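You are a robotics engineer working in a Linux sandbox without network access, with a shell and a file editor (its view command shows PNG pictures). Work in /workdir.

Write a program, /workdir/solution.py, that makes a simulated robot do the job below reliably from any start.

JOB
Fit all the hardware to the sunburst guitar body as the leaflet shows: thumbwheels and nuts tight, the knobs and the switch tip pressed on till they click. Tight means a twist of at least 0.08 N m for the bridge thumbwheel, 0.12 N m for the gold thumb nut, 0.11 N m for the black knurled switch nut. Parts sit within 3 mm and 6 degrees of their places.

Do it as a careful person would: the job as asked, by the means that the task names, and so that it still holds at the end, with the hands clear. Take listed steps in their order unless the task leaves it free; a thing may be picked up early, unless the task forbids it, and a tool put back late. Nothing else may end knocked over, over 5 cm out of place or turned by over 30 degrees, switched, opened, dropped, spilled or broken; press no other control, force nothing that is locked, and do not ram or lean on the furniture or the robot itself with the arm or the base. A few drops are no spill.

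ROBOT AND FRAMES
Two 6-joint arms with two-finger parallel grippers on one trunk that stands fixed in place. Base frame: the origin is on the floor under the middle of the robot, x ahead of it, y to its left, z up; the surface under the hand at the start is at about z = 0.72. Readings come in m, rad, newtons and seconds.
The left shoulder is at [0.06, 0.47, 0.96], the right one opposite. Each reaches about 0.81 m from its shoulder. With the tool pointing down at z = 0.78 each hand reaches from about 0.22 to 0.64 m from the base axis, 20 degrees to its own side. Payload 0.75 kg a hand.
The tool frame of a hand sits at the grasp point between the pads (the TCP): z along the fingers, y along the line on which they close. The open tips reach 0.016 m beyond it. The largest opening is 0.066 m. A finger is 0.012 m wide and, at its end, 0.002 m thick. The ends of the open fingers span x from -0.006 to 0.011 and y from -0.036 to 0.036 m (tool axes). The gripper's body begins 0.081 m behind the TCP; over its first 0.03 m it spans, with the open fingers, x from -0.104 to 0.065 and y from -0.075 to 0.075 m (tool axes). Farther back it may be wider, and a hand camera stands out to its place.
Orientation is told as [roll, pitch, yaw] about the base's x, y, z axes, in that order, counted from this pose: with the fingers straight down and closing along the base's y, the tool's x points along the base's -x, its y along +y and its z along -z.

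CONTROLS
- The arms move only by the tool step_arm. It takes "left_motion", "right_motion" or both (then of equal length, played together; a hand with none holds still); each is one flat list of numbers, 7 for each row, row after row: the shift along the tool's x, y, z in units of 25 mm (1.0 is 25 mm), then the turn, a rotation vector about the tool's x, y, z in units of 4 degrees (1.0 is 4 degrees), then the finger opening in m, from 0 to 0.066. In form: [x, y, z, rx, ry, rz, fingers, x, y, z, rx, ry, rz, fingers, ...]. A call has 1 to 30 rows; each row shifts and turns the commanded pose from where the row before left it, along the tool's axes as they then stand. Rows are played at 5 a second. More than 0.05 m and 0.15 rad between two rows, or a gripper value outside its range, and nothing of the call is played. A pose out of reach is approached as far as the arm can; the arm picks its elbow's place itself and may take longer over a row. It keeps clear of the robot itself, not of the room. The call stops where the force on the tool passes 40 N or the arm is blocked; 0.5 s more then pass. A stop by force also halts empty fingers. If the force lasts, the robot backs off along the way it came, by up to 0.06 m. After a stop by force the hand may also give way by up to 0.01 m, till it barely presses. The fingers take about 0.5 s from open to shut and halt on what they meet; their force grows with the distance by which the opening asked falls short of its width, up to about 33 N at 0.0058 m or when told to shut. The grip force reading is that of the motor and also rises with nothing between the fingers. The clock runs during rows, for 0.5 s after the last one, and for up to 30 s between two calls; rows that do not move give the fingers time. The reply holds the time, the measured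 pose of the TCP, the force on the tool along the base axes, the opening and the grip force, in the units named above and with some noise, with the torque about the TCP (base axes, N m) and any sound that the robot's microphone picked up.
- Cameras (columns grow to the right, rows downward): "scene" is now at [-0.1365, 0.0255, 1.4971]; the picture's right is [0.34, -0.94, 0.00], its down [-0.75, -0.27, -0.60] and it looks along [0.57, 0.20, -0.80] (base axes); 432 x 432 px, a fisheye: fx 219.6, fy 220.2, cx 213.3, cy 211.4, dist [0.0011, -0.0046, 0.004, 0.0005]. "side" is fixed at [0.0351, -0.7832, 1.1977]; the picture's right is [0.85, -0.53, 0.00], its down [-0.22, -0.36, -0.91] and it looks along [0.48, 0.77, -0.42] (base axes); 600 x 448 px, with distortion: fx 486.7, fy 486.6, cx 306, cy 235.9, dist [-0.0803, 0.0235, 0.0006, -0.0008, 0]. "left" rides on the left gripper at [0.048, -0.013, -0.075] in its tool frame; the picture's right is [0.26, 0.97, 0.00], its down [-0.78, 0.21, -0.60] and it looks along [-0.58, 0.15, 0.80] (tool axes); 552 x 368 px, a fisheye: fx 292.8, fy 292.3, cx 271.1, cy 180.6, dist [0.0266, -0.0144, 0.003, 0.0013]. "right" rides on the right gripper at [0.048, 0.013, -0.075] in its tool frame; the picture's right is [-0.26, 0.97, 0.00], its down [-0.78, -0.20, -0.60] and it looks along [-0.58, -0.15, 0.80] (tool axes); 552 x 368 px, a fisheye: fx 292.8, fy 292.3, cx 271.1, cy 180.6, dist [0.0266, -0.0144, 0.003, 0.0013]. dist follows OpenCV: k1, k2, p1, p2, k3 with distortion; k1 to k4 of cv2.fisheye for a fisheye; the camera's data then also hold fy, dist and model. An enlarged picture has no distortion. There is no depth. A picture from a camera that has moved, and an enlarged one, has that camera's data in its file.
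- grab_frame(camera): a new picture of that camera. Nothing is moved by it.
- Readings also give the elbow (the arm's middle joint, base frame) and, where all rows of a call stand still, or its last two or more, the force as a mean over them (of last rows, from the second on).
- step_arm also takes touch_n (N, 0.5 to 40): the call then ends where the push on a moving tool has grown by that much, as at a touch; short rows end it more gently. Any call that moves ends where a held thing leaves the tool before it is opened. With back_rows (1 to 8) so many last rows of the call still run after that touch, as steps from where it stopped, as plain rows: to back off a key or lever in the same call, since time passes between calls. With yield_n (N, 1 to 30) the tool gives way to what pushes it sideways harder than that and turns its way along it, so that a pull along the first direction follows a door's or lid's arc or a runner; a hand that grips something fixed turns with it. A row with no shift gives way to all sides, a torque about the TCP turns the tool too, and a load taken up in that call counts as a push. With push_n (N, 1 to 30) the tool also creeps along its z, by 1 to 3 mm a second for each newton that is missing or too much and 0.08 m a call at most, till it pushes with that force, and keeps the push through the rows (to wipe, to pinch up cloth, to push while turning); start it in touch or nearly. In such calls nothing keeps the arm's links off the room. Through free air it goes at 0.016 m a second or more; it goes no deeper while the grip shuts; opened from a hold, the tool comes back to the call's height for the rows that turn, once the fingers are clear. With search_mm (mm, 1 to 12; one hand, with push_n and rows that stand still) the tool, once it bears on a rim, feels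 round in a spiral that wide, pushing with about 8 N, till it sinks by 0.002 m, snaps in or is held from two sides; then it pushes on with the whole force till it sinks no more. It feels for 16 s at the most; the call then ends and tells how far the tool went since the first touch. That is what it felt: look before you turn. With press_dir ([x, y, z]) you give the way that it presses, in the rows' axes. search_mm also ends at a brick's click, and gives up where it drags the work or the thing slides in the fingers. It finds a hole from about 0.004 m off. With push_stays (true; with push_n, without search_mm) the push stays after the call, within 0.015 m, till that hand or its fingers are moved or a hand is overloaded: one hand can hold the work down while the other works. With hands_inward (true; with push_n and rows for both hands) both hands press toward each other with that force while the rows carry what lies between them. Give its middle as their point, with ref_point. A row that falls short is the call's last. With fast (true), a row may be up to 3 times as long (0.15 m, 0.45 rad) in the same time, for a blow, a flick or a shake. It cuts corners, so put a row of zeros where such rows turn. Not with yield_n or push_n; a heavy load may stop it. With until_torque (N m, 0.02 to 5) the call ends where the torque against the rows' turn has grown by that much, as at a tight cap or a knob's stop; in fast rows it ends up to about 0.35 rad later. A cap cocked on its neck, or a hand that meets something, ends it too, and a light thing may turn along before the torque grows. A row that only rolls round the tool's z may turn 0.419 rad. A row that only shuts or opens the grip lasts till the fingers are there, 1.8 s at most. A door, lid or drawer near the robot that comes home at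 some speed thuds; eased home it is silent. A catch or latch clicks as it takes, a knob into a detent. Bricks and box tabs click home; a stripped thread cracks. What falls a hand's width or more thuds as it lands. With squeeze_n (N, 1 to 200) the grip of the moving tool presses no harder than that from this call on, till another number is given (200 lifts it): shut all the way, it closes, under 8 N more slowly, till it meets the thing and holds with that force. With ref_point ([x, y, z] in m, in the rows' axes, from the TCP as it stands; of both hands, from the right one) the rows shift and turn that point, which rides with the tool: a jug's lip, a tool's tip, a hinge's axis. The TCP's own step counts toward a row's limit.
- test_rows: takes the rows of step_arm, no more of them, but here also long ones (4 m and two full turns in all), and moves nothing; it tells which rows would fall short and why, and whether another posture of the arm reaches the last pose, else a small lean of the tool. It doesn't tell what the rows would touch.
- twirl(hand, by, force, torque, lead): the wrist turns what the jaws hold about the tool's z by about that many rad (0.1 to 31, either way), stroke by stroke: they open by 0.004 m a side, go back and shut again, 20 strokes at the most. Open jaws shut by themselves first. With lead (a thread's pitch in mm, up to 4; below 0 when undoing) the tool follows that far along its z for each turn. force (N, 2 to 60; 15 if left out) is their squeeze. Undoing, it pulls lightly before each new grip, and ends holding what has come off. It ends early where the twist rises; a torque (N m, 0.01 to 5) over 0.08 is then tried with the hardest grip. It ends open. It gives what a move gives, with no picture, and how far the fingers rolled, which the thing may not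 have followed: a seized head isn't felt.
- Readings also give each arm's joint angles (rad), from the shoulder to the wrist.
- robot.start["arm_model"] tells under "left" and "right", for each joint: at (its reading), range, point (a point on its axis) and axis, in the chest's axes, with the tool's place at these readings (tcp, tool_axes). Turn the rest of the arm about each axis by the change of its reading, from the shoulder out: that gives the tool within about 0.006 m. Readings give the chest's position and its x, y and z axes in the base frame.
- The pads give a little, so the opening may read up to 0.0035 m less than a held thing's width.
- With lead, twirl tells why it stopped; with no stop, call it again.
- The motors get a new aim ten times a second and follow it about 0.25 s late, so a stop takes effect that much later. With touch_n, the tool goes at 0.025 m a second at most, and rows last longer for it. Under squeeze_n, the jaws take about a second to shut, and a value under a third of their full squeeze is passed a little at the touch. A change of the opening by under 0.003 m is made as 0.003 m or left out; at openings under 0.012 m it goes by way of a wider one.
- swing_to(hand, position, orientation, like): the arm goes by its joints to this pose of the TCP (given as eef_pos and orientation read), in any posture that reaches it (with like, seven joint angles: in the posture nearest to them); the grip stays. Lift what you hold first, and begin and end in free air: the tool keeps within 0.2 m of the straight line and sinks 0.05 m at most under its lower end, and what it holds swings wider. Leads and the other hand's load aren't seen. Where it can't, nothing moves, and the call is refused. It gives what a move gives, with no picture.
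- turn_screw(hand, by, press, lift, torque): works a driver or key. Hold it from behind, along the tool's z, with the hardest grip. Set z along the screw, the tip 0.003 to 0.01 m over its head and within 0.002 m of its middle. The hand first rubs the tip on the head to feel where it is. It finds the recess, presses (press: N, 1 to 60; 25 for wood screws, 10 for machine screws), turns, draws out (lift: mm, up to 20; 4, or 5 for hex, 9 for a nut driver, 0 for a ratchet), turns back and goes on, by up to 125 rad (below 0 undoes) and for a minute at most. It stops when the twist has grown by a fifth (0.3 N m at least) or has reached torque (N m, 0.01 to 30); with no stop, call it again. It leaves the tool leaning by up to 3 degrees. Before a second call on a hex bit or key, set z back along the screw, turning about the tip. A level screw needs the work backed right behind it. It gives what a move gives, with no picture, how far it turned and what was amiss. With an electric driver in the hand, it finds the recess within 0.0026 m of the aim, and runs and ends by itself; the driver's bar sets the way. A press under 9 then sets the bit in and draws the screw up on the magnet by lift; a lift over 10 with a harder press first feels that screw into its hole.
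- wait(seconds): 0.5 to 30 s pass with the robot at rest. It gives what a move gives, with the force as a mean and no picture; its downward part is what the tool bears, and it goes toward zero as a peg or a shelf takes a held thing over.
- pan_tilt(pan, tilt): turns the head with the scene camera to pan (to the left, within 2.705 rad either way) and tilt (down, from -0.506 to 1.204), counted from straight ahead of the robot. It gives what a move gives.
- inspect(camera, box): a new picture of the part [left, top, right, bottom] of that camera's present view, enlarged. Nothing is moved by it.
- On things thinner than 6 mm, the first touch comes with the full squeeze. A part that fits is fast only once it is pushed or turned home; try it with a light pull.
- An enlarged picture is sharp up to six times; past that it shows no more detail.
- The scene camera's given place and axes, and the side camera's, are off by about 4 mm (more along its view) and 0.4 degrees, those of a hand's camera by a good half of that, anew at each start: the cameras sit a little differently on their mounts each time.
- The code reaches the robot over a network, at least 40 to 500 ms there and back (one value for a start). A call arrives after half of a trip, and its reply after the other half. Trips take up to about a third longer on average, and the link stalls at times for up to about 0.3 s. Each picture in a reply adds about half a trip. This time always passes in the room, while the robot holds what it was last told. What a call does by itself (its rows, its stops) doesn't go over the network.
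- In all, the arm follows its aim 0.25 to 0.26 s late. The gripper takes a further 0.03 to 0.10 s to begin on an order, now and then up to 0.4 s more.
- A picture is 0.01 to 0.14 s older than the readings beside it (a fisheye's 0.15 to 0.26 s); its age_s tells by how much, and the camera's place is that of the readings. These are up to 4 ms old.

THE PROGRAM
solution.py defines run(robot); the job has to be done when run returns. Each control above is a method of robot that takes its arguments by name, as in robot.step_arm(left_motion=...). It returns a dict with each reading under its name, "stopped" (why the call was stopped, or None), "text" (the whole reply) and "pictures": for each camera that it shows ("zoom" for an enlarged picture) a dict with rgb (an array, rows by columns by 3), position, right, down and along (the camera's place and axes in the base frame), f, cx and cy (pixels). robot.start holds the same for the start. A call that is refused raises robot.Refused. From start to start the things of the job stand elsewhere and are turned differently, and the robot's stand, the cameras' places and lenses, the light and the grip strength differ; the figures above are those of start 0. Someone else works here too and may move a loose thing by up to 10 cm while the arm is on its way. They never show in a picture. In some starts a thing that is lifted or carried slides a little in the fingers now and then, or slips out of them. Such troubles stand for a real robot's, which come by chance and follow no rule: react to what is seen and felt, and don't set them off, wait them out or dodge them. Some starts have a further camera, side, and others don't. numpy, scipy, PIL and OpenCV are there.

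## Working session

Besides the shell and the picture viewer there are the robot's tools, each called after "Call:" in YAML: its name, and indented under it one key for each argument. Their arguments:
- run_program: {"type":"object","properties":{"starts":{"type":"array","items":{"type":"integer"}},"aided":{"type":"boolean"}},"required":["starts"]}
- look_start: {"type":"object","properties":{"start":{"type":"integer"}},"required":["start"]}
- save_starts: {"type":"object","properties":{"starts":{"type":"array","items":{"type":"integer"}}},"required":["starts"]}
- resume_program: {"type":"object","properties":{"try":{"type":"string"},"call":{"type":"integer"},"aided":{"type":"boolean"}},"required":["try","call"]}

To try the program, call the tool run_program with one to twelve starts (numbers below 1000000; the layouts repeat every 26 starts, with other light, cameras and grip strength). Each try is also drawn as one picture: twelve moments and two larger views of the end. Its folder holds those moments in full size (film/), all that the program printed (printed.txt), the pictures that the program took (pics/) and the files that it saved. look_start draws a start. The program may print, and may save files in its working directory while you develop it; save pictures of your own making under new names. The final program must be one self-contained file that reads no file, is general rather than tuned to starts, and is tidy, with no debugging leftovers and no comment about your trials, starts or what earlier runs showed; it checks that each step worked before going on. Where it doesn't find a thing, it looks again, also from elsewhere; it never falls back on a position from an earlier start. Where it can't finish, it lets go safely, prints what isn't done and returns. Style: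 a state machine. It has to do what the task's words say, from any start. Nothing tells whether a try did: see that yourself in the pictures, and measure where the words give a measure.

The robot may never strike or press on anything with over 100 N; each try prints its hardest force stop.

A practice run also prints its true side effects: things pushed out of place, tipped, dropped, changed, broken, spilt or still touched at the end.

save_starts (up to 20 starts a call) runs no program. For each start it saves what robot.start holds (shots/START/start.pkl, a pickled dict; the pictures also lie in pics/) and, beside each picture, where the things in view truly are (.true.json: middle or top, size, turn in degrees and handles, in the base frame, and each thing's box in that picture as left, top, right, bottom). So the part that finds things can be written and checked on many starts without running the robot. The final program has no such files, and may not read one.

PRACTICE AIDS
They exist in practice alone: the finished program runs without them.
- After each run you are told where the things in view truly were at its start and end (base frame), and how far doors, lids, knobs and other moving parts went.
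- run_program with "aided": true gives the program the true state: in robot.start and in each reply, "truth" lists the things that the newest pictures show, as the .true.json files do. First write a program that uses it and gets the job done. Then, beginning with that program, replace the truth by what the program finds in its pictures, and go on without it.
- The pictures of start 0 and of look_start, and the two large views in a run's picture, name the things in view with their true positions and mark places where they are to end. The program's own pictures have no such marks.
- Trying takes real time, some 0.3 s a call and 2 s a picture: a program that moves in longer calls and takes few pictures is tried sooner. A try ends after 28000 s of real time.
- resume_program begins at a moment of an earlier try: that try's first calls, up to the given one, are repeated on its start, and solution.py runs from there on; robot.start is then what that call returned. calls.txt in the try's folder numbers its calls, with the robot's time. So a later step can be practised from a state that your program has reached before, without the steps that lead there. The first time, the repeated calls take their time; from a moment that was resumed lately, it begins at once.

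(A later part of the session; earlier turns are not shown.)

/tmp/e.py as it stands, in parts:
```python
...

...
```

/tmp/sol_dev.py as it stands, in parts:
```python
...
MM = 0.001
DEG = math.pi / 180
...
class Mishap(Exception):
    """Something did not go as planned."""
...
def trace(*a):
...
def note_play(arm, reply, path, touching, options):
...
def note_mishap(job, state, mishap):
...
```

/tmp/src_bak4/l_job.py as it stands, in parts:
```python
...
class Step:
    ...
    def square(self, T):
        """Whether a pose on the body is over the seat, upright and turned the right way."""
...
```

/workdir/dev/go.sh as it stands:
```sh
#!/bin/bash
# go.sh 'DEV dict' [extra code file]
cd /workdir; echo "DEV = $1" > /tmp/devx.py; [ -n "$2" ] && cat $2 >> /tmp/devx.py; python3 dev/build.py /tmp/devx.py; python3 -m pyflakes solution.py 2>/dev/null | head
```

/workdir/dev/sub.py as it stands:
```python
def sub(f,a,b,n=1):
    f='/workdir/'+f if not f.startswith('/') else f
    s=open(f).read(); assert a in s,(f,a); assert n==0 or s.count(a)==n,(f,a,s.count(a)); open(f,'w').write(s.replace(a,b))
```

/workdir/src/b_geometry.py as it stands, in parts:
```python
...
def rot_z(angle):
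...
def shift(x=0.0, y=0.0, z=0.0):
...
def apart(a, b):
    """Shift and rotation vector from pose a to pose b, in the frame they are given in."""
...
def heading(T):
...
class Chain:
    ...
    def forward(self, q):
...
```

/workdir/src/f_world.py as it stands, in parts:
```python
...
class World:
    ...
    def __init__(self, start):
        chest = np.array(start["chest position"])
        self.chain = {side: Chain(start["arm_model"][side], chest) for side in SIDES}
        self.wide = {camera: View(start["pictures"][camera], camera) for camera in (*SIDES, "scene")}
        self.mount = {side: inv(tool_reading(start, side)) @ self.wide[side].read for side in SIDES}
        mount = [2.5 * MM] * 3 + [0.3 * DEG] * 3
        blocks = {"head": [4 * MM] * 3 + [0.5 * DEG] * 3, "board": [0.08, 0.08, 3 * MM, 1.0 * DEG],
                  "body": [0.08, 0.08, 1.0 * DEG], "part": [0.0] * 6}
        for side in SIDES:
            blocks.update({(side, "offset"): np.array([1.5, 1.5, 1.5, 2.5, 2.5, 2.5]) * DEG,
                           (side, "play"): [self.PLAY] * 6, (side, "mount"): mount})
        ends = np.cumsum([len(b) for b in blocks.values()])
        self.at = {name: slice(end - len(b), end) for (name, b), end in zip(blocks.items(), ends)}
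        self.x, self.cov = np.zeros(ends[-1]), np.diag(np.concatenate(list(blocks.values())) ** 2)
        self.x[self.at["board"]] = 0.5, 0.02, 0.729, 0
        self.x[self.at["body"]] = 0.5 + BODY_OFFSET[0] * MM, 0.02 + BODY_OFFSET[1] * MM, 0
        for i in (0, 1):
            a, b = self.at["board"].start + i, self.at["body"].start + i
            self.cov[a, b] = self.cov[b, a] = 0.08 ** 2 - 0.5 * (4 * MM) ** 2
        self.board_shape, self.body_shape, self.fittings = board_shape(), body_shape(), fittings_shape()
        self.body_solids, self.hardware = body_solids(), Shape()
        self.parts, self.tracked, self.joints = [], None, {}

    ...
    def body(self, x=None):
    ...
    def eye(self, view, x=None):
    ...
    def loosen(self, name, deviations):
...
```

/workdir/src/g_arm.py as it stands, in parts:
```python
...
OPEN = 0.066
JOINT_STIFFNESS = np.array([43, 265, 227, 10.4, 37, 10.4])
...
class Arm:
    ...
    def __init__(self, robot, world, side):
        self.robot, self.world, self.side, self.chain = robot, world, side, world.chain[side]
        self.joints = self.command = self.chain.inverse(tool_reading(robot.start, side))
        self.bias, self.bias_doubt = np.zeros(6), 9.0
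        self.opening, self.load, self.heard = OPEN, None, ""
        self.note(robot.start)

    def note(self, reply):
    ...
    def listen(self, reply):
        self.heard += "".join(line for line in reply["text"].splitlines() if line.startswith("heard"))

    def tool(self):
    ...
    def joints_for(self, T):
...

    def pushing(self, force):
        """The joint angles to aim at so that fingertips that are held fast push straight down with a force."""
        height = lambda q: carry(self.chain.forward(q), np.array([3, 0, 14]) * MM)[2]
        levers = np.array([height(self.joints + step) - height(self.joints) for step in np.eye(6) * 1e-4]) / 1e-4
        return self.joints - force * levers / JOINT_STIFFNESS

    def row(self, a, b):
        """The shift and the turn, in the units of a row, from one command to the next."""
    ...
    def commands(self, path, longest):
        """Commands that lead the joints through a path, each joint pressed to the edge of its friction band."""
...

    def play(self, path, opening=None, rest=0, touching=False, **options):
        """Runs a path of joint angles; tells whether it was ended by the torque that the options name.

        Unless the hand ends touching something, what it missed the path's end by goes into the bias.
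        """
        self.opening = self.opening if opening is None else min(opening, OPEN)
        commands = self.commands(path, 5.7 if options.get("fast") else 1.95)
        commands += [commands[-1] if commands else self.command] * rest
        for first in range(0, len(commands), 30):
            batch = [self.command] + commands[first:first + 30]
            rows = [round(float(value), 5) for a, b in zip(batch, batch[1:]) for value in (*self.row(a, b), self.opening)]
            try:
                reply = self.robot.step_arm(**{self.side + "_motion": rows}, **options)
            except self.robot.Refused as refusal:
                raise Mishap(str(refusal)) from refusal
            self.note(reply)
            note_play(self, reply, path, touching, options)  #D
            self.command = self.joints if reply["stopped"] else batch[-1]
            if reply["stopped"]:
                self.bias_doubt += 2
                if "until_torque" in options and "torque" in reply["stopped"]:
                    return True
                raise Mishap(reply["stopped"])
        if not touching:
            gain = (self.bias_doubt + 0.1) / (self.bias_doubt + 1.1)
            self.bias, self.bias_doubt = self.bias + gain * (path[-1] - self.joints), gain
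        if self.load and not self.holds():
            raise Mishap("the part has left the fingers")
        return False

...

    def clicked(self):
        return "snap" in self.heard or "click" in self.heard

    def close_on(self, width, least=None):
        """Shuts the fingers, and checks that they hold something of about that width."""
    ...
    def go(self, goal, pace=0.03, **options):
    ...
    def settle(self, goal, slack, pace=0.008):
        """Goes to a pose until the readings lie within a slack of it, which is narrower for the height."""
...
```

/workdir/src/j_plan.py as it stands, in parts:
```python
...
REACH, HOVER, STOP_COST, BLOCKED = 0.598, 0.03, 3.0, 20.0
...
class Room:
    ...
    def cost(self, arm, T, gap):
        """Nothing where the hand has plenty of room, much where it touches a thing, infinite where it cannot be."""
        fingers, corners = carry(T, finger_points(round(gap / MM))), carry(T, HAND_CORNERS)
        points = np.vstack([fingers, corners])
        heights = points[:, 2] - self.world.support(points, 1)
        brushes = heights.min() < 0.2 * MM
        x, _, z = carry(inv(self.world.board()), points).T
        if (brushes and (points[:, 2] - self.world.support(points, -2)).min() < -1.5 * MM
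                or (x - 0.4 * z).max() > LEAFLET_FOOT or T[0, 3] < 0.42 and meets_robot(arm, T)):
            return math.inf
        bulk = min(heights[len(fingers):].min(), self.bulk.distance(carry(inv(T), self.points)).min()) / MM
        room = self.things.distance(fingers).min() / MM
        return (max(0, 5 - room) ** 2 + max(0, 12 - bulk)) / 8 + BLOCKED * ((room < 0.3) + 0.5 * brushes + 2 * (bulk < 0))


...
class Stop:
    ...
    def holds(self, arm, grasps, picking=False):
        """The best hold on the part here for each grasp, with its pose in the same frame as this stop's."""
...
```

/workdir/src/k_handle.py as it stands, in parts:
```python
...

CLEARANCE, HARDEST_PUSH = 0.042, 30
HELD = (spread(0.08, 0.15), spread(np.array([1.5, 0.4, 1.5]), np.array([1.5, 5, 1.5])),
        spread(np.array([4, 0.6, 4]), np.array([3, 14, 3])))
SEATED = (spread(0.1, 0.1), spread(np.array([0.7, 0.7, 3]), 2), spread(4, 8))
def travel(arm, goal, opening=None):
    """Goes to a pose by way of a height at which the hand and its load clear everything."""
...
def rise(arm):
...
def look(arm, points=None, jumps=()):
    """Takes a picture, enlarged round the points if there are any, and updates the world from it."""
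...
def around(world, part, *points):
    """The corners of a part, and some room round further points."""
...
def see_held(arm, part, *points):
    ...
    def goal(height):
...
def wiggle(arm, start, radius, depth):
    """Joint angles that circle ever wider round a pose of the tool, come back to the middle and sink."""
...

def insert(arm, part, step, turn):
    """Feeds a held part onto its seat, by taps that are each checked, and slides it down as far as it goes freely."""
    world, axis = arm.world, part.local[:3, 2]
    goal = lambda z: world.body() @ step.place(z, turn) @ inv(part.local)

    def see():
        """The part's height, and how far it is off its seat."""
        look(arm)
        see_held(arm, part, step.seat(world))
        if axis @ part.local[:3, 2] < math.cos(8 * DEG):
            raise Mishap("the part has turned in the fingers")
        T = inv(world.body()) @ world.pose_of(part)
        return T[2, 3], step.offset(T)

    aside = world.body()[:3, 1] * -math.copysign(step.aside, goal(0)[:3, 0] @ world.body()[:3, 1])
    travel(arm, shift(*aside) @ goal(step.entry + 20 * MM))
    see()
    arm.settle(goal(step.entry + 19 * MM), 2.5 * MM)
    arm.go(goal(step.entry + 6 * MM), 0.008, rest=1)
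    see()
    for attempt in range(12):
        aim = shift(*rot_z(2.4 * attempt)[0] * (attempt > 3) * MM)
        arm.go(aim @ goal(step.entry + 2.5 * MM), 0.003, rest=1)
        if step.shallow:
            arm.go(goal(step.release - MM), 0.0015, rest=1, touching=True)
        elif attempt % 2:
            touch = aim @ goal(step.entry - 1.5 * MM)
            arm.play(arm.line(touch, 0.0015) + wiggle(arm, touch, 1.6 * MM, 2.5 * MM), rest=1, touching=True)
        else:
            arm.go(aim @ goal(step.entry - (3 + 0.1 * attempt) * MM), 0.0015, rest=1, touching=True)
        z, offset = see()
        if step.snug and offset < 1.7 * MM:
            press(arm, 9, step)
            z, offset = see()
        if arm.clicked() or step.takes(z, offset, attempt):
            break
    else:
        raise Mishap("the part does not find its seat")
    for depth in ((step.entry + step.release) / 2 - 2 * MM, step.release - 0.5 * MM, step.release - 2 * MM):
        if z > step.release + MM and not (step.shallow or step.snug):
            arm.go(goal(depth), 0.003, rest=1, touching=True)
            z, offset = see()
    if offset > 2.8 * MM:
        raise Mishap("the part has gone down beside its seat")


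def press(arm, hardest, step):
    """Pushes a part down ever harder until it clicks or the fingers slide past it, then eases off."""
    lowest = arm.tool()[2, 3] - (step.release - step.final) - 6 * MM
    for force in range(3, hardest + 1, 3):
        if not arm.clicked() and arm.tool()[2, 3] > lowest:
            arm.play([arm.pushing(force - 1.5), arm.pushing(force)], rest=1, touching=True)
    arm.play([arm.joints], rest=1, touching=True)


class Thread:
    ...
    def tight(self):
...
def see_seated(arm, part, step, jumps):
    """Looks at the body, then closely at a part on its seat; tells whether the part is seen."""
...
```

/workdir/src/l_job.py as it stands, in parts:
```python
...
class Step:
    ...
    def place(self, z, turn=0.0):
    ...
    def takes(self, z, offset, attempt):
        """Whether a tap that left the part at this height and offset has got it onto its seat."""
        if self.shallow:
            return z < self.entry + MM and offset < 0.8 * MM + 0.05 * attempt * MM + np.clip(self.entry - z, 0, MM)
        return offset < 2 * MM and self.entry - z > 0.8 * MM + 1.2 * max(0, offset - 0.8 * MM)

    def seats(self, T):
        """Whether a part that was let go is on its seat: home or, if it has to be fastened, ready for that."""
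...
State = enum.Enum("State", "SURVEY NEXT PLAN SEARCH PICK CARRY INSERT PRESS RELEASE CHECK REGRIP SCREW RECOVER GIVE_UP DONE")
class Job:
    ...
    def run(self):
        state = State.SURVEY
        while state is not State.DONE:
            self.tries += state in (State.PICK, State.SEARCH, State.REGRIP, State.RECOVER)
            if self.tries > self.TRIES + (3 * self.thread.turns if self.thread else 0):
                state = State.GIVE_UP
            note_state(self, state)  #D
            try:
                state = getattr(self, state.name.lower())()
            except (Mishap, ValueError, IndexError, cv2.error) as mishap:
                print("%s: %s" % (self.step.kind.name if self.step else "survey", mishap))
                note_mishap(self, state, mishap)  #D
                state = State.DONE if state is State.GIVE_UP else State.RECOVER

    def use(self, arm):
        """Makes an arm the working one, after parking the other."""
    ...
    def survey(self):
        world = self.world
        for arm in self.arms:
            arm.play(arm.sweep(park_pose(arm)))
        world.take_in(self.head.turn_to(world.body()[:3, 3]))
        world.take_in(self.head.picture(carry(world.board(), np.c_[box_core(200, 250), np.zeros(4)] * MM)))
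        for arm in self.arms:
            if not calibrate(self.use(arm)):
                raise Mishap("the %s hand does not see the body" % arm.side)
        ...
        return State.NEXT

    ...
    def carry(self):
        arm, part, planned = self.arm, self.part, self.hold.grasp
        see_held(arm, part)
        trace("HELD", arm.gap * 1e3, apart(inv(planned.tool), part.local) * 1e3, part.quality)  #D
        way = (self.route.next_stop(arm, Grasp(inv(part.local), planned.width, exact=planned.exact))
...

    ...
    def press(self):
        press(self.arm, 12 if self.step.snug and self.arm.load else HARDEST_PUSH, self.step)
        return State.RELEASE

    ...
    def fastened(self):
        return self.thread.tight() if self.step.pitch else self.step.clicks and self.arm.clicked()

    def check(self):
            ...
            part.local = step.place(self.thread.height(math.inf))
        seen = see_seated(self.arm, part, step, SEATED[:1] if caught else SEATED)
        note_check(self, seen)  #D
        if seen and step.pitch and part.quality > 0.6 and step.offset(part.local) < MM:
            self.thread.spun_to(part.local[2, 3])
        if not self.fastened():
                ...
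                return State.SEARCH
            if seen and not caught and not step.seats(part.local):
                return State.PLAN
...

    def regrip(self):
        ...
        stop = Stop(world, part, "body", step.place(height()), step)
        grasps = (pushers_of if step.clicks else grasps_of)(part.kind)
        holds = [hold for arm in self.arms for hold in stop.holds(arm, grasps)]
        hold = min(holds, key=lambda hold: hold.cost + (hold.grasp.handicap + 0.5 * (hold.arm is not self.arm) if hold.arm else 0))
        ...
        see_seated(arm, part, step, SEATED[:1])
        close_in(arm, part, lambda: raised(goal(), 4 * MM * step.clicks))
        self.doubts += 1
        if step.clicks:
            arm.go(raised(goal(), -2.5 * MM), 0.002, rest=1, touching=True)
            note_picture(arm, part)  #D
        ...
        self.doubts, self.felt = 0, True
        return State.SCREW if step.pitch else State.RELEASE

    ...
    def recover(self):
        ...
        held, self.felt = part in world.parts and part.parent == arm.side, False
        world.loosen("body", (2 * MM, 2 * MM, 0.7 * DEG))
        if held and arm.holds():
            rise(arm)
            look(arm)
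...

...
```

```bash
cd /workdir; sed -i "s#f='/workdir/'+f if not f.startswith('/') else f#f=f if f.startswith('/') else '/workdir/'+f if '/' in f else '/workdir/src/'+f#" dev/sub.py; python3 /tmp/e.py && python3 /tmp/t.py
```

```text
025_start30 28 m 0.51 q 0.55 d [-0.2 -0.   0.4] | m 0.50 q 0.53 d [-0.2  0.6  0.7]
025_start56 28 m 0.56 q 0.46 d [-0.4 -0.3  0.4] | m 0.57 q 0.47 d [-0.5  0.2  0.5]
025_start37 28 m 0.71 q 0.92 d [0.2 0.2 0.8] | m 0.64 q 0.84 d [0.3 0.4 1. ]
025_start37 29 m 0.62 q 0.66 d [ 0.   0.  -0.1] | m 0.56 q 0.60 d [-0.  0. -0.]
025_start37 30 m 0.51 q 0.46 d [-0.  0. -0.] | m 0.51 q 0.46 d [-0.1  0.   0. ]
025_start37 31 m 0.26 q 0.12 d [0. 0. 0.] | m 0.32 q 0.18 d [0. 0. 0.]
025_start37 33 m 0.28 q 0.13 d [0. 0. 0.] | m 0.38 q 0.23 d [ 1.   0.1 -0.3]
025_start35 28 m 0.85 q 1.05 d [-0.  -0.1  0.3] | m 0.74 q 0.94 d [-0.2 -0.2  0.6]
025_start35 31 m 0.43 q 0.32 d [-0.3  0.2 -0.2] | m 0.51 q 0.40 d [-0.1  1.  -0.6]
025_start35 35 m 0.72 q 0.88 d [-0.4 -0.3  0.3] | m 0.64 q 0.80 d [-0.7 -0.4  0.5]
025_start35 45 m 0.93 q 0.85 d [ 0.3  0.5 -0. ] | m 0.88 q 0.81 d [ 0.4  0.6 -0.3]
025_start35 49 m 0.72 q 0.66 d [-0.  0.  0.] | m 0.70 q 0.64 d [ 0.   0.  -0.1]
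025_start35 51 m 0.75 q 0.68 d [-0. -0.  0.] | m 0.73 q 0.65 d [-0.  -0.  -0.1]
025_start33 28 m 0.63 q 0.65 d [-0.3  0.6  1. ] | m 0.66 q 0.68 d [-0.5  0.8  1.3]
025_start33 31 m 0.58 q 0.42 d [ 0.3  0.1 -0.5] | m 0.66 q 0.50 d [ 0.7  0.2 -1. ]
025_start33 45 m 0.74 q 0.64 d [-0.6  0.  -0.4] | m 0.76 q 0.65 d [-0.5  0.1 -0.6]
025_start33 49 m 0.82 q 0.73 d [ 0.  0. -0.] | m 0.74 q 0.66 d [ 0.1  0.  -0.4]
025_start33 136 m 0.93 q 0.98 d [-0.3 -1.   0.3] | m 0.87 q 0.92 d [-0.8 -1.5  0.8]
025_start28 28 m 0.70 q 0.87 d [ 0.6 -0.1  0.3] | m 0.63 q 0.80 d [ 0.9 -0.3  0.7]
025_start28 31 m 0.52 q 0.38 d [-0.2  0.   0.6] | m 0.45 q 0.31 d [-0.1  0.1  0.2]
025_start28 103 m 0.77 q 0.63 d [-0.1 -0.   0. ] | m 0.69 q 0.56 d [-0.  -0.  -0.1]
025_start28 105 m 0.81 q 0.66 d [-0.   0.   0.1] | m 0.73 q 0.58 d [ 0.   0.  -0.1]
025_start55 28 m 0.74 q 0.76 d [-0.8  1.1  0.4] | m 0.70 q 0.72 d [-0.9  1.3  0.5]
025_start55 31 m 0.56 q 0.43 d [0.5 0.1 0.1] | m 0.61 q 0.47 d [ 0.6  0.1 -0.2]
025_start55 45 m 0.93 q 0.76 d [0. 0. 0.] | m 0.91 q 0.74 d [ 0.1  0.  -0.2]
025_start32 28 m 0.68 q 0.70 d [-0.4 -0.2  0.1] | m 0.66 q 0.68 d [-0.2 -0.   0.3]
025_start32 31 m 0.60 q 0.50 d [ 0.  0. -0.] | m 0.60 q 0.50 d [-0.1 -0.1  0.1]
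025_start32 45 m 0.94 q 0.91 d [-0. -0.  0.] | m 0.92 q 0.89 d [-0.1 -0.1  0.1]
```

View /tmp/m1.png

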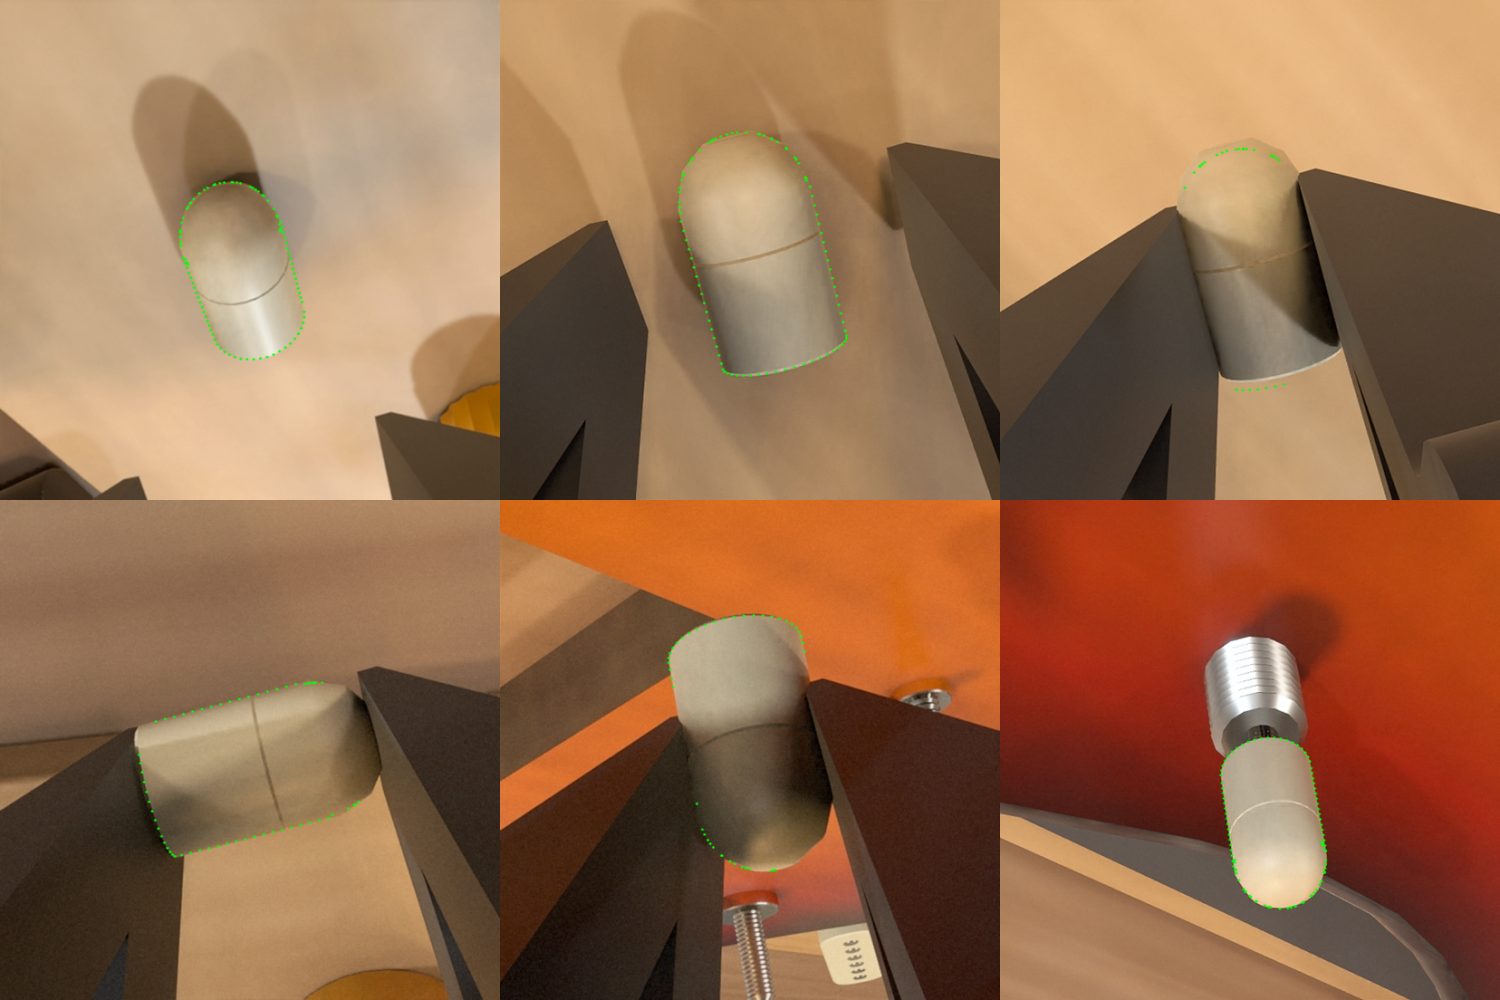

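```bash
cd /workdir; cp /tmp/src_bak7/c_shape.py /tmp/src_bak7/d_models.py src/; cat > /tmp/e.py <<'E'
exec(open('/workdir/dev/sub.py').read())
f='g_arm.py'
sub(f,'''        self.bias, self.bias_doubt = np.zeros(6), 9.0
''','''        self.bias, self.bias_doubt, self.adrift = np.zeros(6), 9.0, False
''')
sub(f,'''        self.opening, self.load, self.heard = OPEN, None, ""''','''        self.opening, self.load, self.clicked = OPEN, None, False''')
sub(f,'''        self.heard += "".join(line for line in reply["text"].splitlines() if line.startswith("heard"))
''','''        """A push fit snaps as it goes home, and pops as it comes off."""
        for line in reply["text"].splitlines():
            if line.startswith("heard"):
                self.clicked = "pop" not in line and (self.clicked or "snap" in line or "click" in line)
''')
sub(f,'''    def pushing(self, force):
        """The joint angles to aim at so that fingertips that are held fast push straight down with a force."""
        height = lambda q: carry(self.chain.forward(q), np.array([3, 0, 14]) * MM)[2]
        levers = np.array([height(self.joints + step) - height(self.joints) for step in np.eye(6) * 1e-4]) / 1e-4
        return self.joints - force * levers / JOINT_STIFFNESS
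''','''    def pushing(self, T, force):
        """The joint angles to aim at so that fingertips that are held fast at a pose push straight down."""
        joints, height = self.joints_for(T), lambda q: carry(self.chain.forward(q), np.array([3, 0, 14]) * MM)[2]
        levers = np.array([height(joints + step) - height(joints) for step in np.eye(6) * 1e-4]) / 1e-4
        return joints - force * levers / JOINT_STIFFNESS
''')
sub(f,'''    def play(self, path,''','''    def send(self, commands, **options):
        """Runs one call through some commands; gives the reason why it was stopped, if it was."""
        rows = [round(float(value), 5) for a, b in zip([self.command] + commands, commands)
                for value in (*self.row(a, b), self.opening)]
        try:
            reply = self.robot.step_arm(**{self.side + "_motion": rows}, **options)
        except self.robot.Refused as refusal:
            raise Mishap(str(refusal)) from refusal
        self.note(reply)
        self.reply = reply  #D
        self.command = self.joints if reply["stopped"] else commands[-1]
        self.bias_doubt += 2 * bool(reply["stopped"])
        return reply["stopped"]

    def press(self, force):
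        """Pushes straight down for some seconds, giving way sideways. That leaves the command adrift."""
        down = [float(value) for value in -self.chain.forward(self.joints)[2, :3]]
        stopped = self.send([self.command] * 25, push_n=force, yield_n=1, press_dir=down)
        note_play(self, self.reply, [], True, {"push": force})  #D
        self.command, self.adrift = self.joints, True
        if stopped and not self.clicked:
            raise Mishap(stopped)

    def play(self, path,''')
sub(f,'''        Unless the hand ends touching something, what it missed the path's end by goes into the bias.
''','''        Unless the hand ends touching something, what it misses the path's end by tells the bias or the command.
''')
sub(f,'''            batch = [self.command] + commands[first:first + 30]
            rows = [round(float(value), 5) for a, b in zip(batch, batch[1:]) for value in (*self.row(a, b), self.opening)]
            try:
                reply = self.robot.step_arm(**{self.side + "_motion": rows}, **options)
            except self.robot.Refused as refusal:
                raise Mishap(str(refusal)) from refusal
            self.note(reply)
            note_play(self, reply, path, touching, options)  #D
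            self.command = self.joints if reply["stopped"] else batch[-1]
            if reply["stopped"]:
                self.bias_doubt += 2
                if "until_torque" in options and "torque" in reply["stopped"]:
                    return True
                raise Mishap(reply["stopped"])
        if not touching:
''','''            stopped = self.send(commands[first:first + 30], **options)
            note_play(self, self.reply, path, touching, options)  #D
            if stopped and "until_torque" in options and "torque" in stopped:
                return True
            if stopped:
                raise Mishap(stopped)
        if self.adrift and not touching:
            self.command, self.adrift = self.command + self.joints - path[-1], False
        elif not touching:
''')
sub(f,'''    def clicked(self):
        return "snap" in self.heard or "click" in self.heard

''','')
f='k_handle.py'
sub(f,'CLEARANCE, HARDEST_PUSH = 0.042, 30','CLEARANCE = 0.042')
sub(f,'''    aside = world.body()[:3, 1] * -math.copysign(step.aside, goal(0)[:3, 0] @ world.body()[:3, 1])
    travel(arm, shift(*aside) @ goal(step.entry + 20 * MM))
    see()
    arm.settle(goal(step.entry + 19 * MM), 2.5 * MM)
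    arm.go(goal(step.entry + 6 * MM), 0.008, rest=1)
    see()
    for attempt in range(12):
        aim = shift(*rot_z(2.4 * attempt)[0] * (attempt > 3) * MM)
        arm.go(aim @ goal(step.entry + 2.5 * MM), 0.003, rest=1)
        if step.shallow:
            arm.go(goal(step.release - MM), 0.0015, rest=1, touching=True)
        elif attempt % 2:
            touch = aim @ goal(step.entry - 1.5 * MM)
            arm.play(arm.line(touch, 0.0015) + wiggle(arm, touch, 1.6 * MM, 2.5 * MM), rest=1, touching=True)
        else:
            arm.go(aim @ goal(step.entry - (3 + 0.1 * attempt) * MM), 0.0015, rest=1, touching=True)
        z, offset = see()
        if step.snug and offset < 1.7 * MM:
            press(arm, 9, step)
            z, offset = see()
        if arm.clicked() or step.takes(z, offset, attempt):
            break
    else:
        raise Mishap("the part does not find its seat")
    for depth in ((step.entry + step.release) / 2 - 2 * MM, step.release - 0.5 * MM, step.release - 2 * MM):
        if z > step.release + MM and not (step.shallow or step.snug):
''','''    def approach():
        see()
        arm.settle(goal(step.entry + 19 * MM), 2.5 * MM)
        arm.go(goal(step.entry + 6 * MM), 0.008, rest=1)
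        see()

    aside = world.body()[:3, 1] * -math.copysign(step.aside, goal(0)[:3, 0] @ world.body()[:3, 1])
    travel(arm, shift(*aside) @ goal(step.entry + 20 * MM))
    approach()
    for attempt in range(12):
        aim = shift(*rot_z(2.4 * attempt)[0] * (attempt > 3) * MM)
        tap(arm, step, lambda z: aim @ goal(z), attempt)
        z, offset = see()
        if step.takes(z, offset, attempt):
            if not step.snug:
                break
            arm.press(9)
            if not arm.clicked and step.final + MM < see()[0] < step.release - 0.5 * MM:
                press(arm, step)
        if arm.clicked:
            return
        if arm.adrift or z < step.entry - 5 * MM:
            rise(arm)
            approach()
    else:
        raise Mishap("the part does not find its seat")
    for depth in ((step.entry + step.release) / 2 - 2 * MM, step.release - 0.5 * MM, step.release - 2 * MM):
        if z > step.release + MM and not step.shallow:
''')
sub(f,'''    if offset > 2.8 * MM:
        raise''','''    if offset > 2.8 * MM and not arm.clicked:
        raise''')
sub(f,'''def insert(arm, part, step, turn):
    """Feeds a held part onto its seat, by taps that are each checked, and slides it down as far as it goes freely."""
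''','''def tap(arm, step, goal, attempt):
    """Lowers a held part a little way onto its seat; goal(z) is the tool's pose for the part at a height."""
    arm.go(goal(step.entry + 2.5 * MM), 0.003, rest=1)
    if step.shallow:
        arm.go(goal(step.release - MM), 0.0015, rest=1, touching=True)
    elif step.snug:
        shove = [arm.pushing(goal(step.entry - 0.5 * i * MM), 1.5 * i) for i in (1, 2, 3)]
        arm.play(arm.line(goal(step.entry), 0.0015) + shove, rest=2, touching=True)
    elif attempt % 2:
        touch = goal(step.entry - 1.5 * MM)
        arm.play(arm.line(touch, 0.0015) + wiggle(arm, touch, 1.6 * MM, 2.5 * MM), rest=1, touching=True)
    else:
        arm.go(goal(step.entry - (3 + 0.1 * attempt) * MM), 0.0015, rest=1, touching=True)


def insert(arm, part, step, turn):
    """Feeds a held part onto its seat, by taps that are each checked, and slides it down as far as it goes freely.

    A snug part would topple if it were let go there, so it is pressed home at once.
    """
''')
sub(f,'''def press(arm, hardest, step):
    """Pushes a part down ever harder until it clicks or the fingers slide past it, then eases off."""
    lowest = arm.tool()[2, 3] - (step.release - step.final) - 6 * MM
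    for force in range(3, hardest + 1, 3):
        if not arm.clicked() and arm.tool()[2, 3] > lowest:
            arm.play([arm.pushing(force - 1.5), arm.pushing(force)], rest=1, touching=True)
    arm.play([arm.joints], rest=1, touching=True)
''','''def press(arm, step):
    """Pushes a part down ever harder, until it clicks or the fingers slide past it."""
    lowest = arm.tool()[2, 3] - (step.release - step.final) - 3 * MM
    for force in (14, 18) if step.snug else (14, 18, 23, 28):
        if not arm.clicked and arm.tool()[2, 3] > lowest:
            arm.press(force)
''')
f='l_job.py'
sub(f,'''        if self.shallow:
            return z < self.entry + MM''','''        if self.snug:
            return self.release - 3 * MM < z < self.entry - 0.3 * MM and offset < 1.7 * MM
        if self.shallow:
            return z < self.entry + MM''')
sub(f,'''        for arm in self.arms:
            arm.heard = ""
''','''        for arm in self.arms:
            arm.clicked = False
        self.world.snags = []
''')
sub(f,'''        see_held(arm, part)
        trace("HELD"''','''        look(arm, around(self.world, part), HELD)
        trace("HELD"''')
sub(f,'''        press(self.arm, 12 if self.step.snug and self.arm.load else HARDEST_PUSH, self.step)''','''        press(self.arm, self.step)''')
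sub(f,'self.step.clicks and self.arm.clicked()','self.step.clicks and self.arm.clicked')
sub(f,'''        seen = see_seated(self.arm, part, step, SEATED[:1] if caught else SEATED)
''','''        seen = see_seated(self.arm, part, step, SEATED[:1] if caught else SEATED)
        if seen and part.local[2, 3] < step.final - 4 * MM and step.offset(part.local) < 8 * MM:
            seen, part.local = False, step.place(step.release, heading(part.local))
''')
sub(f,'''            if seen and not caught and not step.seats(part.local):''','''            if seen and not caught and (step.snug or not step.seats(part.local)):''')
sub(f,'''        grasps = (pushers_of if step.clicks else grasps_of)(part.kind)
''','''        on_top = step.clicks and not step.snug
        grasps = (pushers_of if on_top else grasps_of)(part.kind)
''')
sub(f,'4 * MM * step.clicks))','4 * MM * on_top))')
sub(f,'''        if step.clicks:
            arm.go(raised''','''        if on_top:
            arm.go(raised''')
sub(f,'''        return State.SCREW if step.pitch else State.RELEASE''','''        return State.SCREW if step.pitch else State.PRESS if step.clicks else State.RELEASE''')
sub(f,'''        world.loosen("body", (2 * MM, 2 * MM, 0.7 * DEG))
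        if held and arm.holds():''','''        world.loosen("body", (2 * MM, 2 * MM, 0.7 * DEG))
        world.snags.append(arm.tool())
        if held and arm.holds() and not self.fastened():''')
sub(f,'''        return self.thread.tight() if self.step.pitch else''','''        return self.thread and self.thread.tight() if self.step.pitch else''')
sub('f_world.py','self.parts, self.tracked, self.joints = [], None, {}','self.parts, self.tracked, self.joints, self.snags = [], None, {}, []')
f='j_plan.py'
sub(f,'''        """Nothing where the hand has plenty of room, much where it touches a thing, infinite where it cannot be."""''',
'''        """Nothing where the hand has plenty of room, much where it touches a thing, infinite where it cannot be.

        A pose like one in which something went wrong costs more, so that the next try is made in another way.
        """''')
sub(f,'''        return (max(0, 5 - room) ** 2 + max(0, 12 - bulk)) / 8 + BLOCKED * ((room < 0.3) + 0.5 * brushes + 2 * (bulk < 0))''',
'''        snags = sum(math.exp(-np.square(apart(T, snag) / np.repeat((0.04, 0.45), 3)).sum()) for snag in self.world.snags)
        cramped = (max(0, 5 - room) ** 2 + max(0, 12 - bulk)) / 8 + min(2.5 * snags, 8)
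        return cramped + BLOCKED * ((room < 0.3) + 0.5 * brushes + 2 * (bulk < 0))''')
E
python3 /tmp/e.py; grep -n "heard\|clicked" src/*.py dev/hooks.py | cut -c1-160; grep -n "def apart" -A4 src/b_geometry.py; grep -n "def rotvec" -A8 src/b_geometry.py
```

```text
src/g_arm.py:28:        self.opening, self.load, self.clicked = OPEN, None, False
src/g_arm.py:44:            if line.startswith("heard"):
src/g_arm.py:45:                self.clicked = "pop" not in line and (self.clicked or "snap" in line or "click" in line)
src/g_arm.py:100:        if stopped and not self.clicked:
src/k_handle.py:185:            if not arm.clicked and step.final + MM < see()[0] < step.release - 0.5 * MM:
src/k_handle.py:187:        if arm.clicked:
src/k_handle.py:198:    if offset > 2.8 * MM and not arm.clicked:
src/k_handle.py:206:        if not arm.clicked and arm.tool()[2, 3] > lowest:
src/l_job.py:143:            arm.clicked = False
src/l_job.py:240:        return self.thread and self.thread.tight() if self.step.pitch else self.step.clicks and self.arm.clicked
73:def apart(a, b):
74-    """Shift and rotation vector from pose a to pose b, in the frame they are given in."""
75-    return np.r_[b[:3, 3] - a[:3, 3], rotvec(b[:3, :3] @ a[:3, :3].T)]
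76-
77-
31:def rotvec(R):
32-    v = np.array([R[2, 1] - R[1, 2], R[0, 2] - R[2, 0], R[1, 0] - R[0, 1]]) / 2
33-    s, c = math.sqrt(v @ v), (R[0, 0] + R[1, 1] + R[2, 2] - 1) / 2
34-    if c < -0.9:
35-        return cv2.Rodrigues(np.ascontiguousarray(R[:3, :3]))[0].ravel()
36-    return v * math.atan2(s, c) / s if s > 1e-12 else v
37-
38-
39-def pose(R=None, p=None):
```

```bash
cd /workdir; cat > /tmp/e.py <<'E'
exec(open('/workdir/dev/sub.py').read())
f='g_arm.py'
sub(f,'''        self.command, self.adrift = self.joints, True
''','''        self.command, self.adrift = self.joints + (0 if stopped else self.bias), True
''')
f='l_job.py'
sub(f,'''        world.snags.append(arm.tool())
''','')
sub(f,'''                note_mishap(self, state, mishap)  #D
''','''                note_mishap(self, state, mishap)  #D
                if state in (State.PICK, State.INSERT, State.REGRIP):
                    self.world.snags.append(self.arm.tool())
''')
sub(f,'''        if held and arm.holds() and not self.fastened():''','''        if held and arm.holds() and not (step.clicks and arm.clicked):''')
sub(f,'''        return self.thread and self.thread.tight() if self.step.pitch else''','''        return self.thread.tight() if self.step.pitch else''')
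E
python3 /tmp/e.py; cat > /tmp/x.py <<'E'
CAP=2000; FLAT={}; DROP={}
E
dev/go.sh '{30:[19,12],37:[19,14],35:[19,13],29:[19,15],32:[19,12],55:[19,14],38:[19,13],34:[19,15],28:[12,14,19],33:[13,15,19],36:[12,15,19],39:[13,14,19]}' /tmp/x.py
```

```text
2698 lines
```

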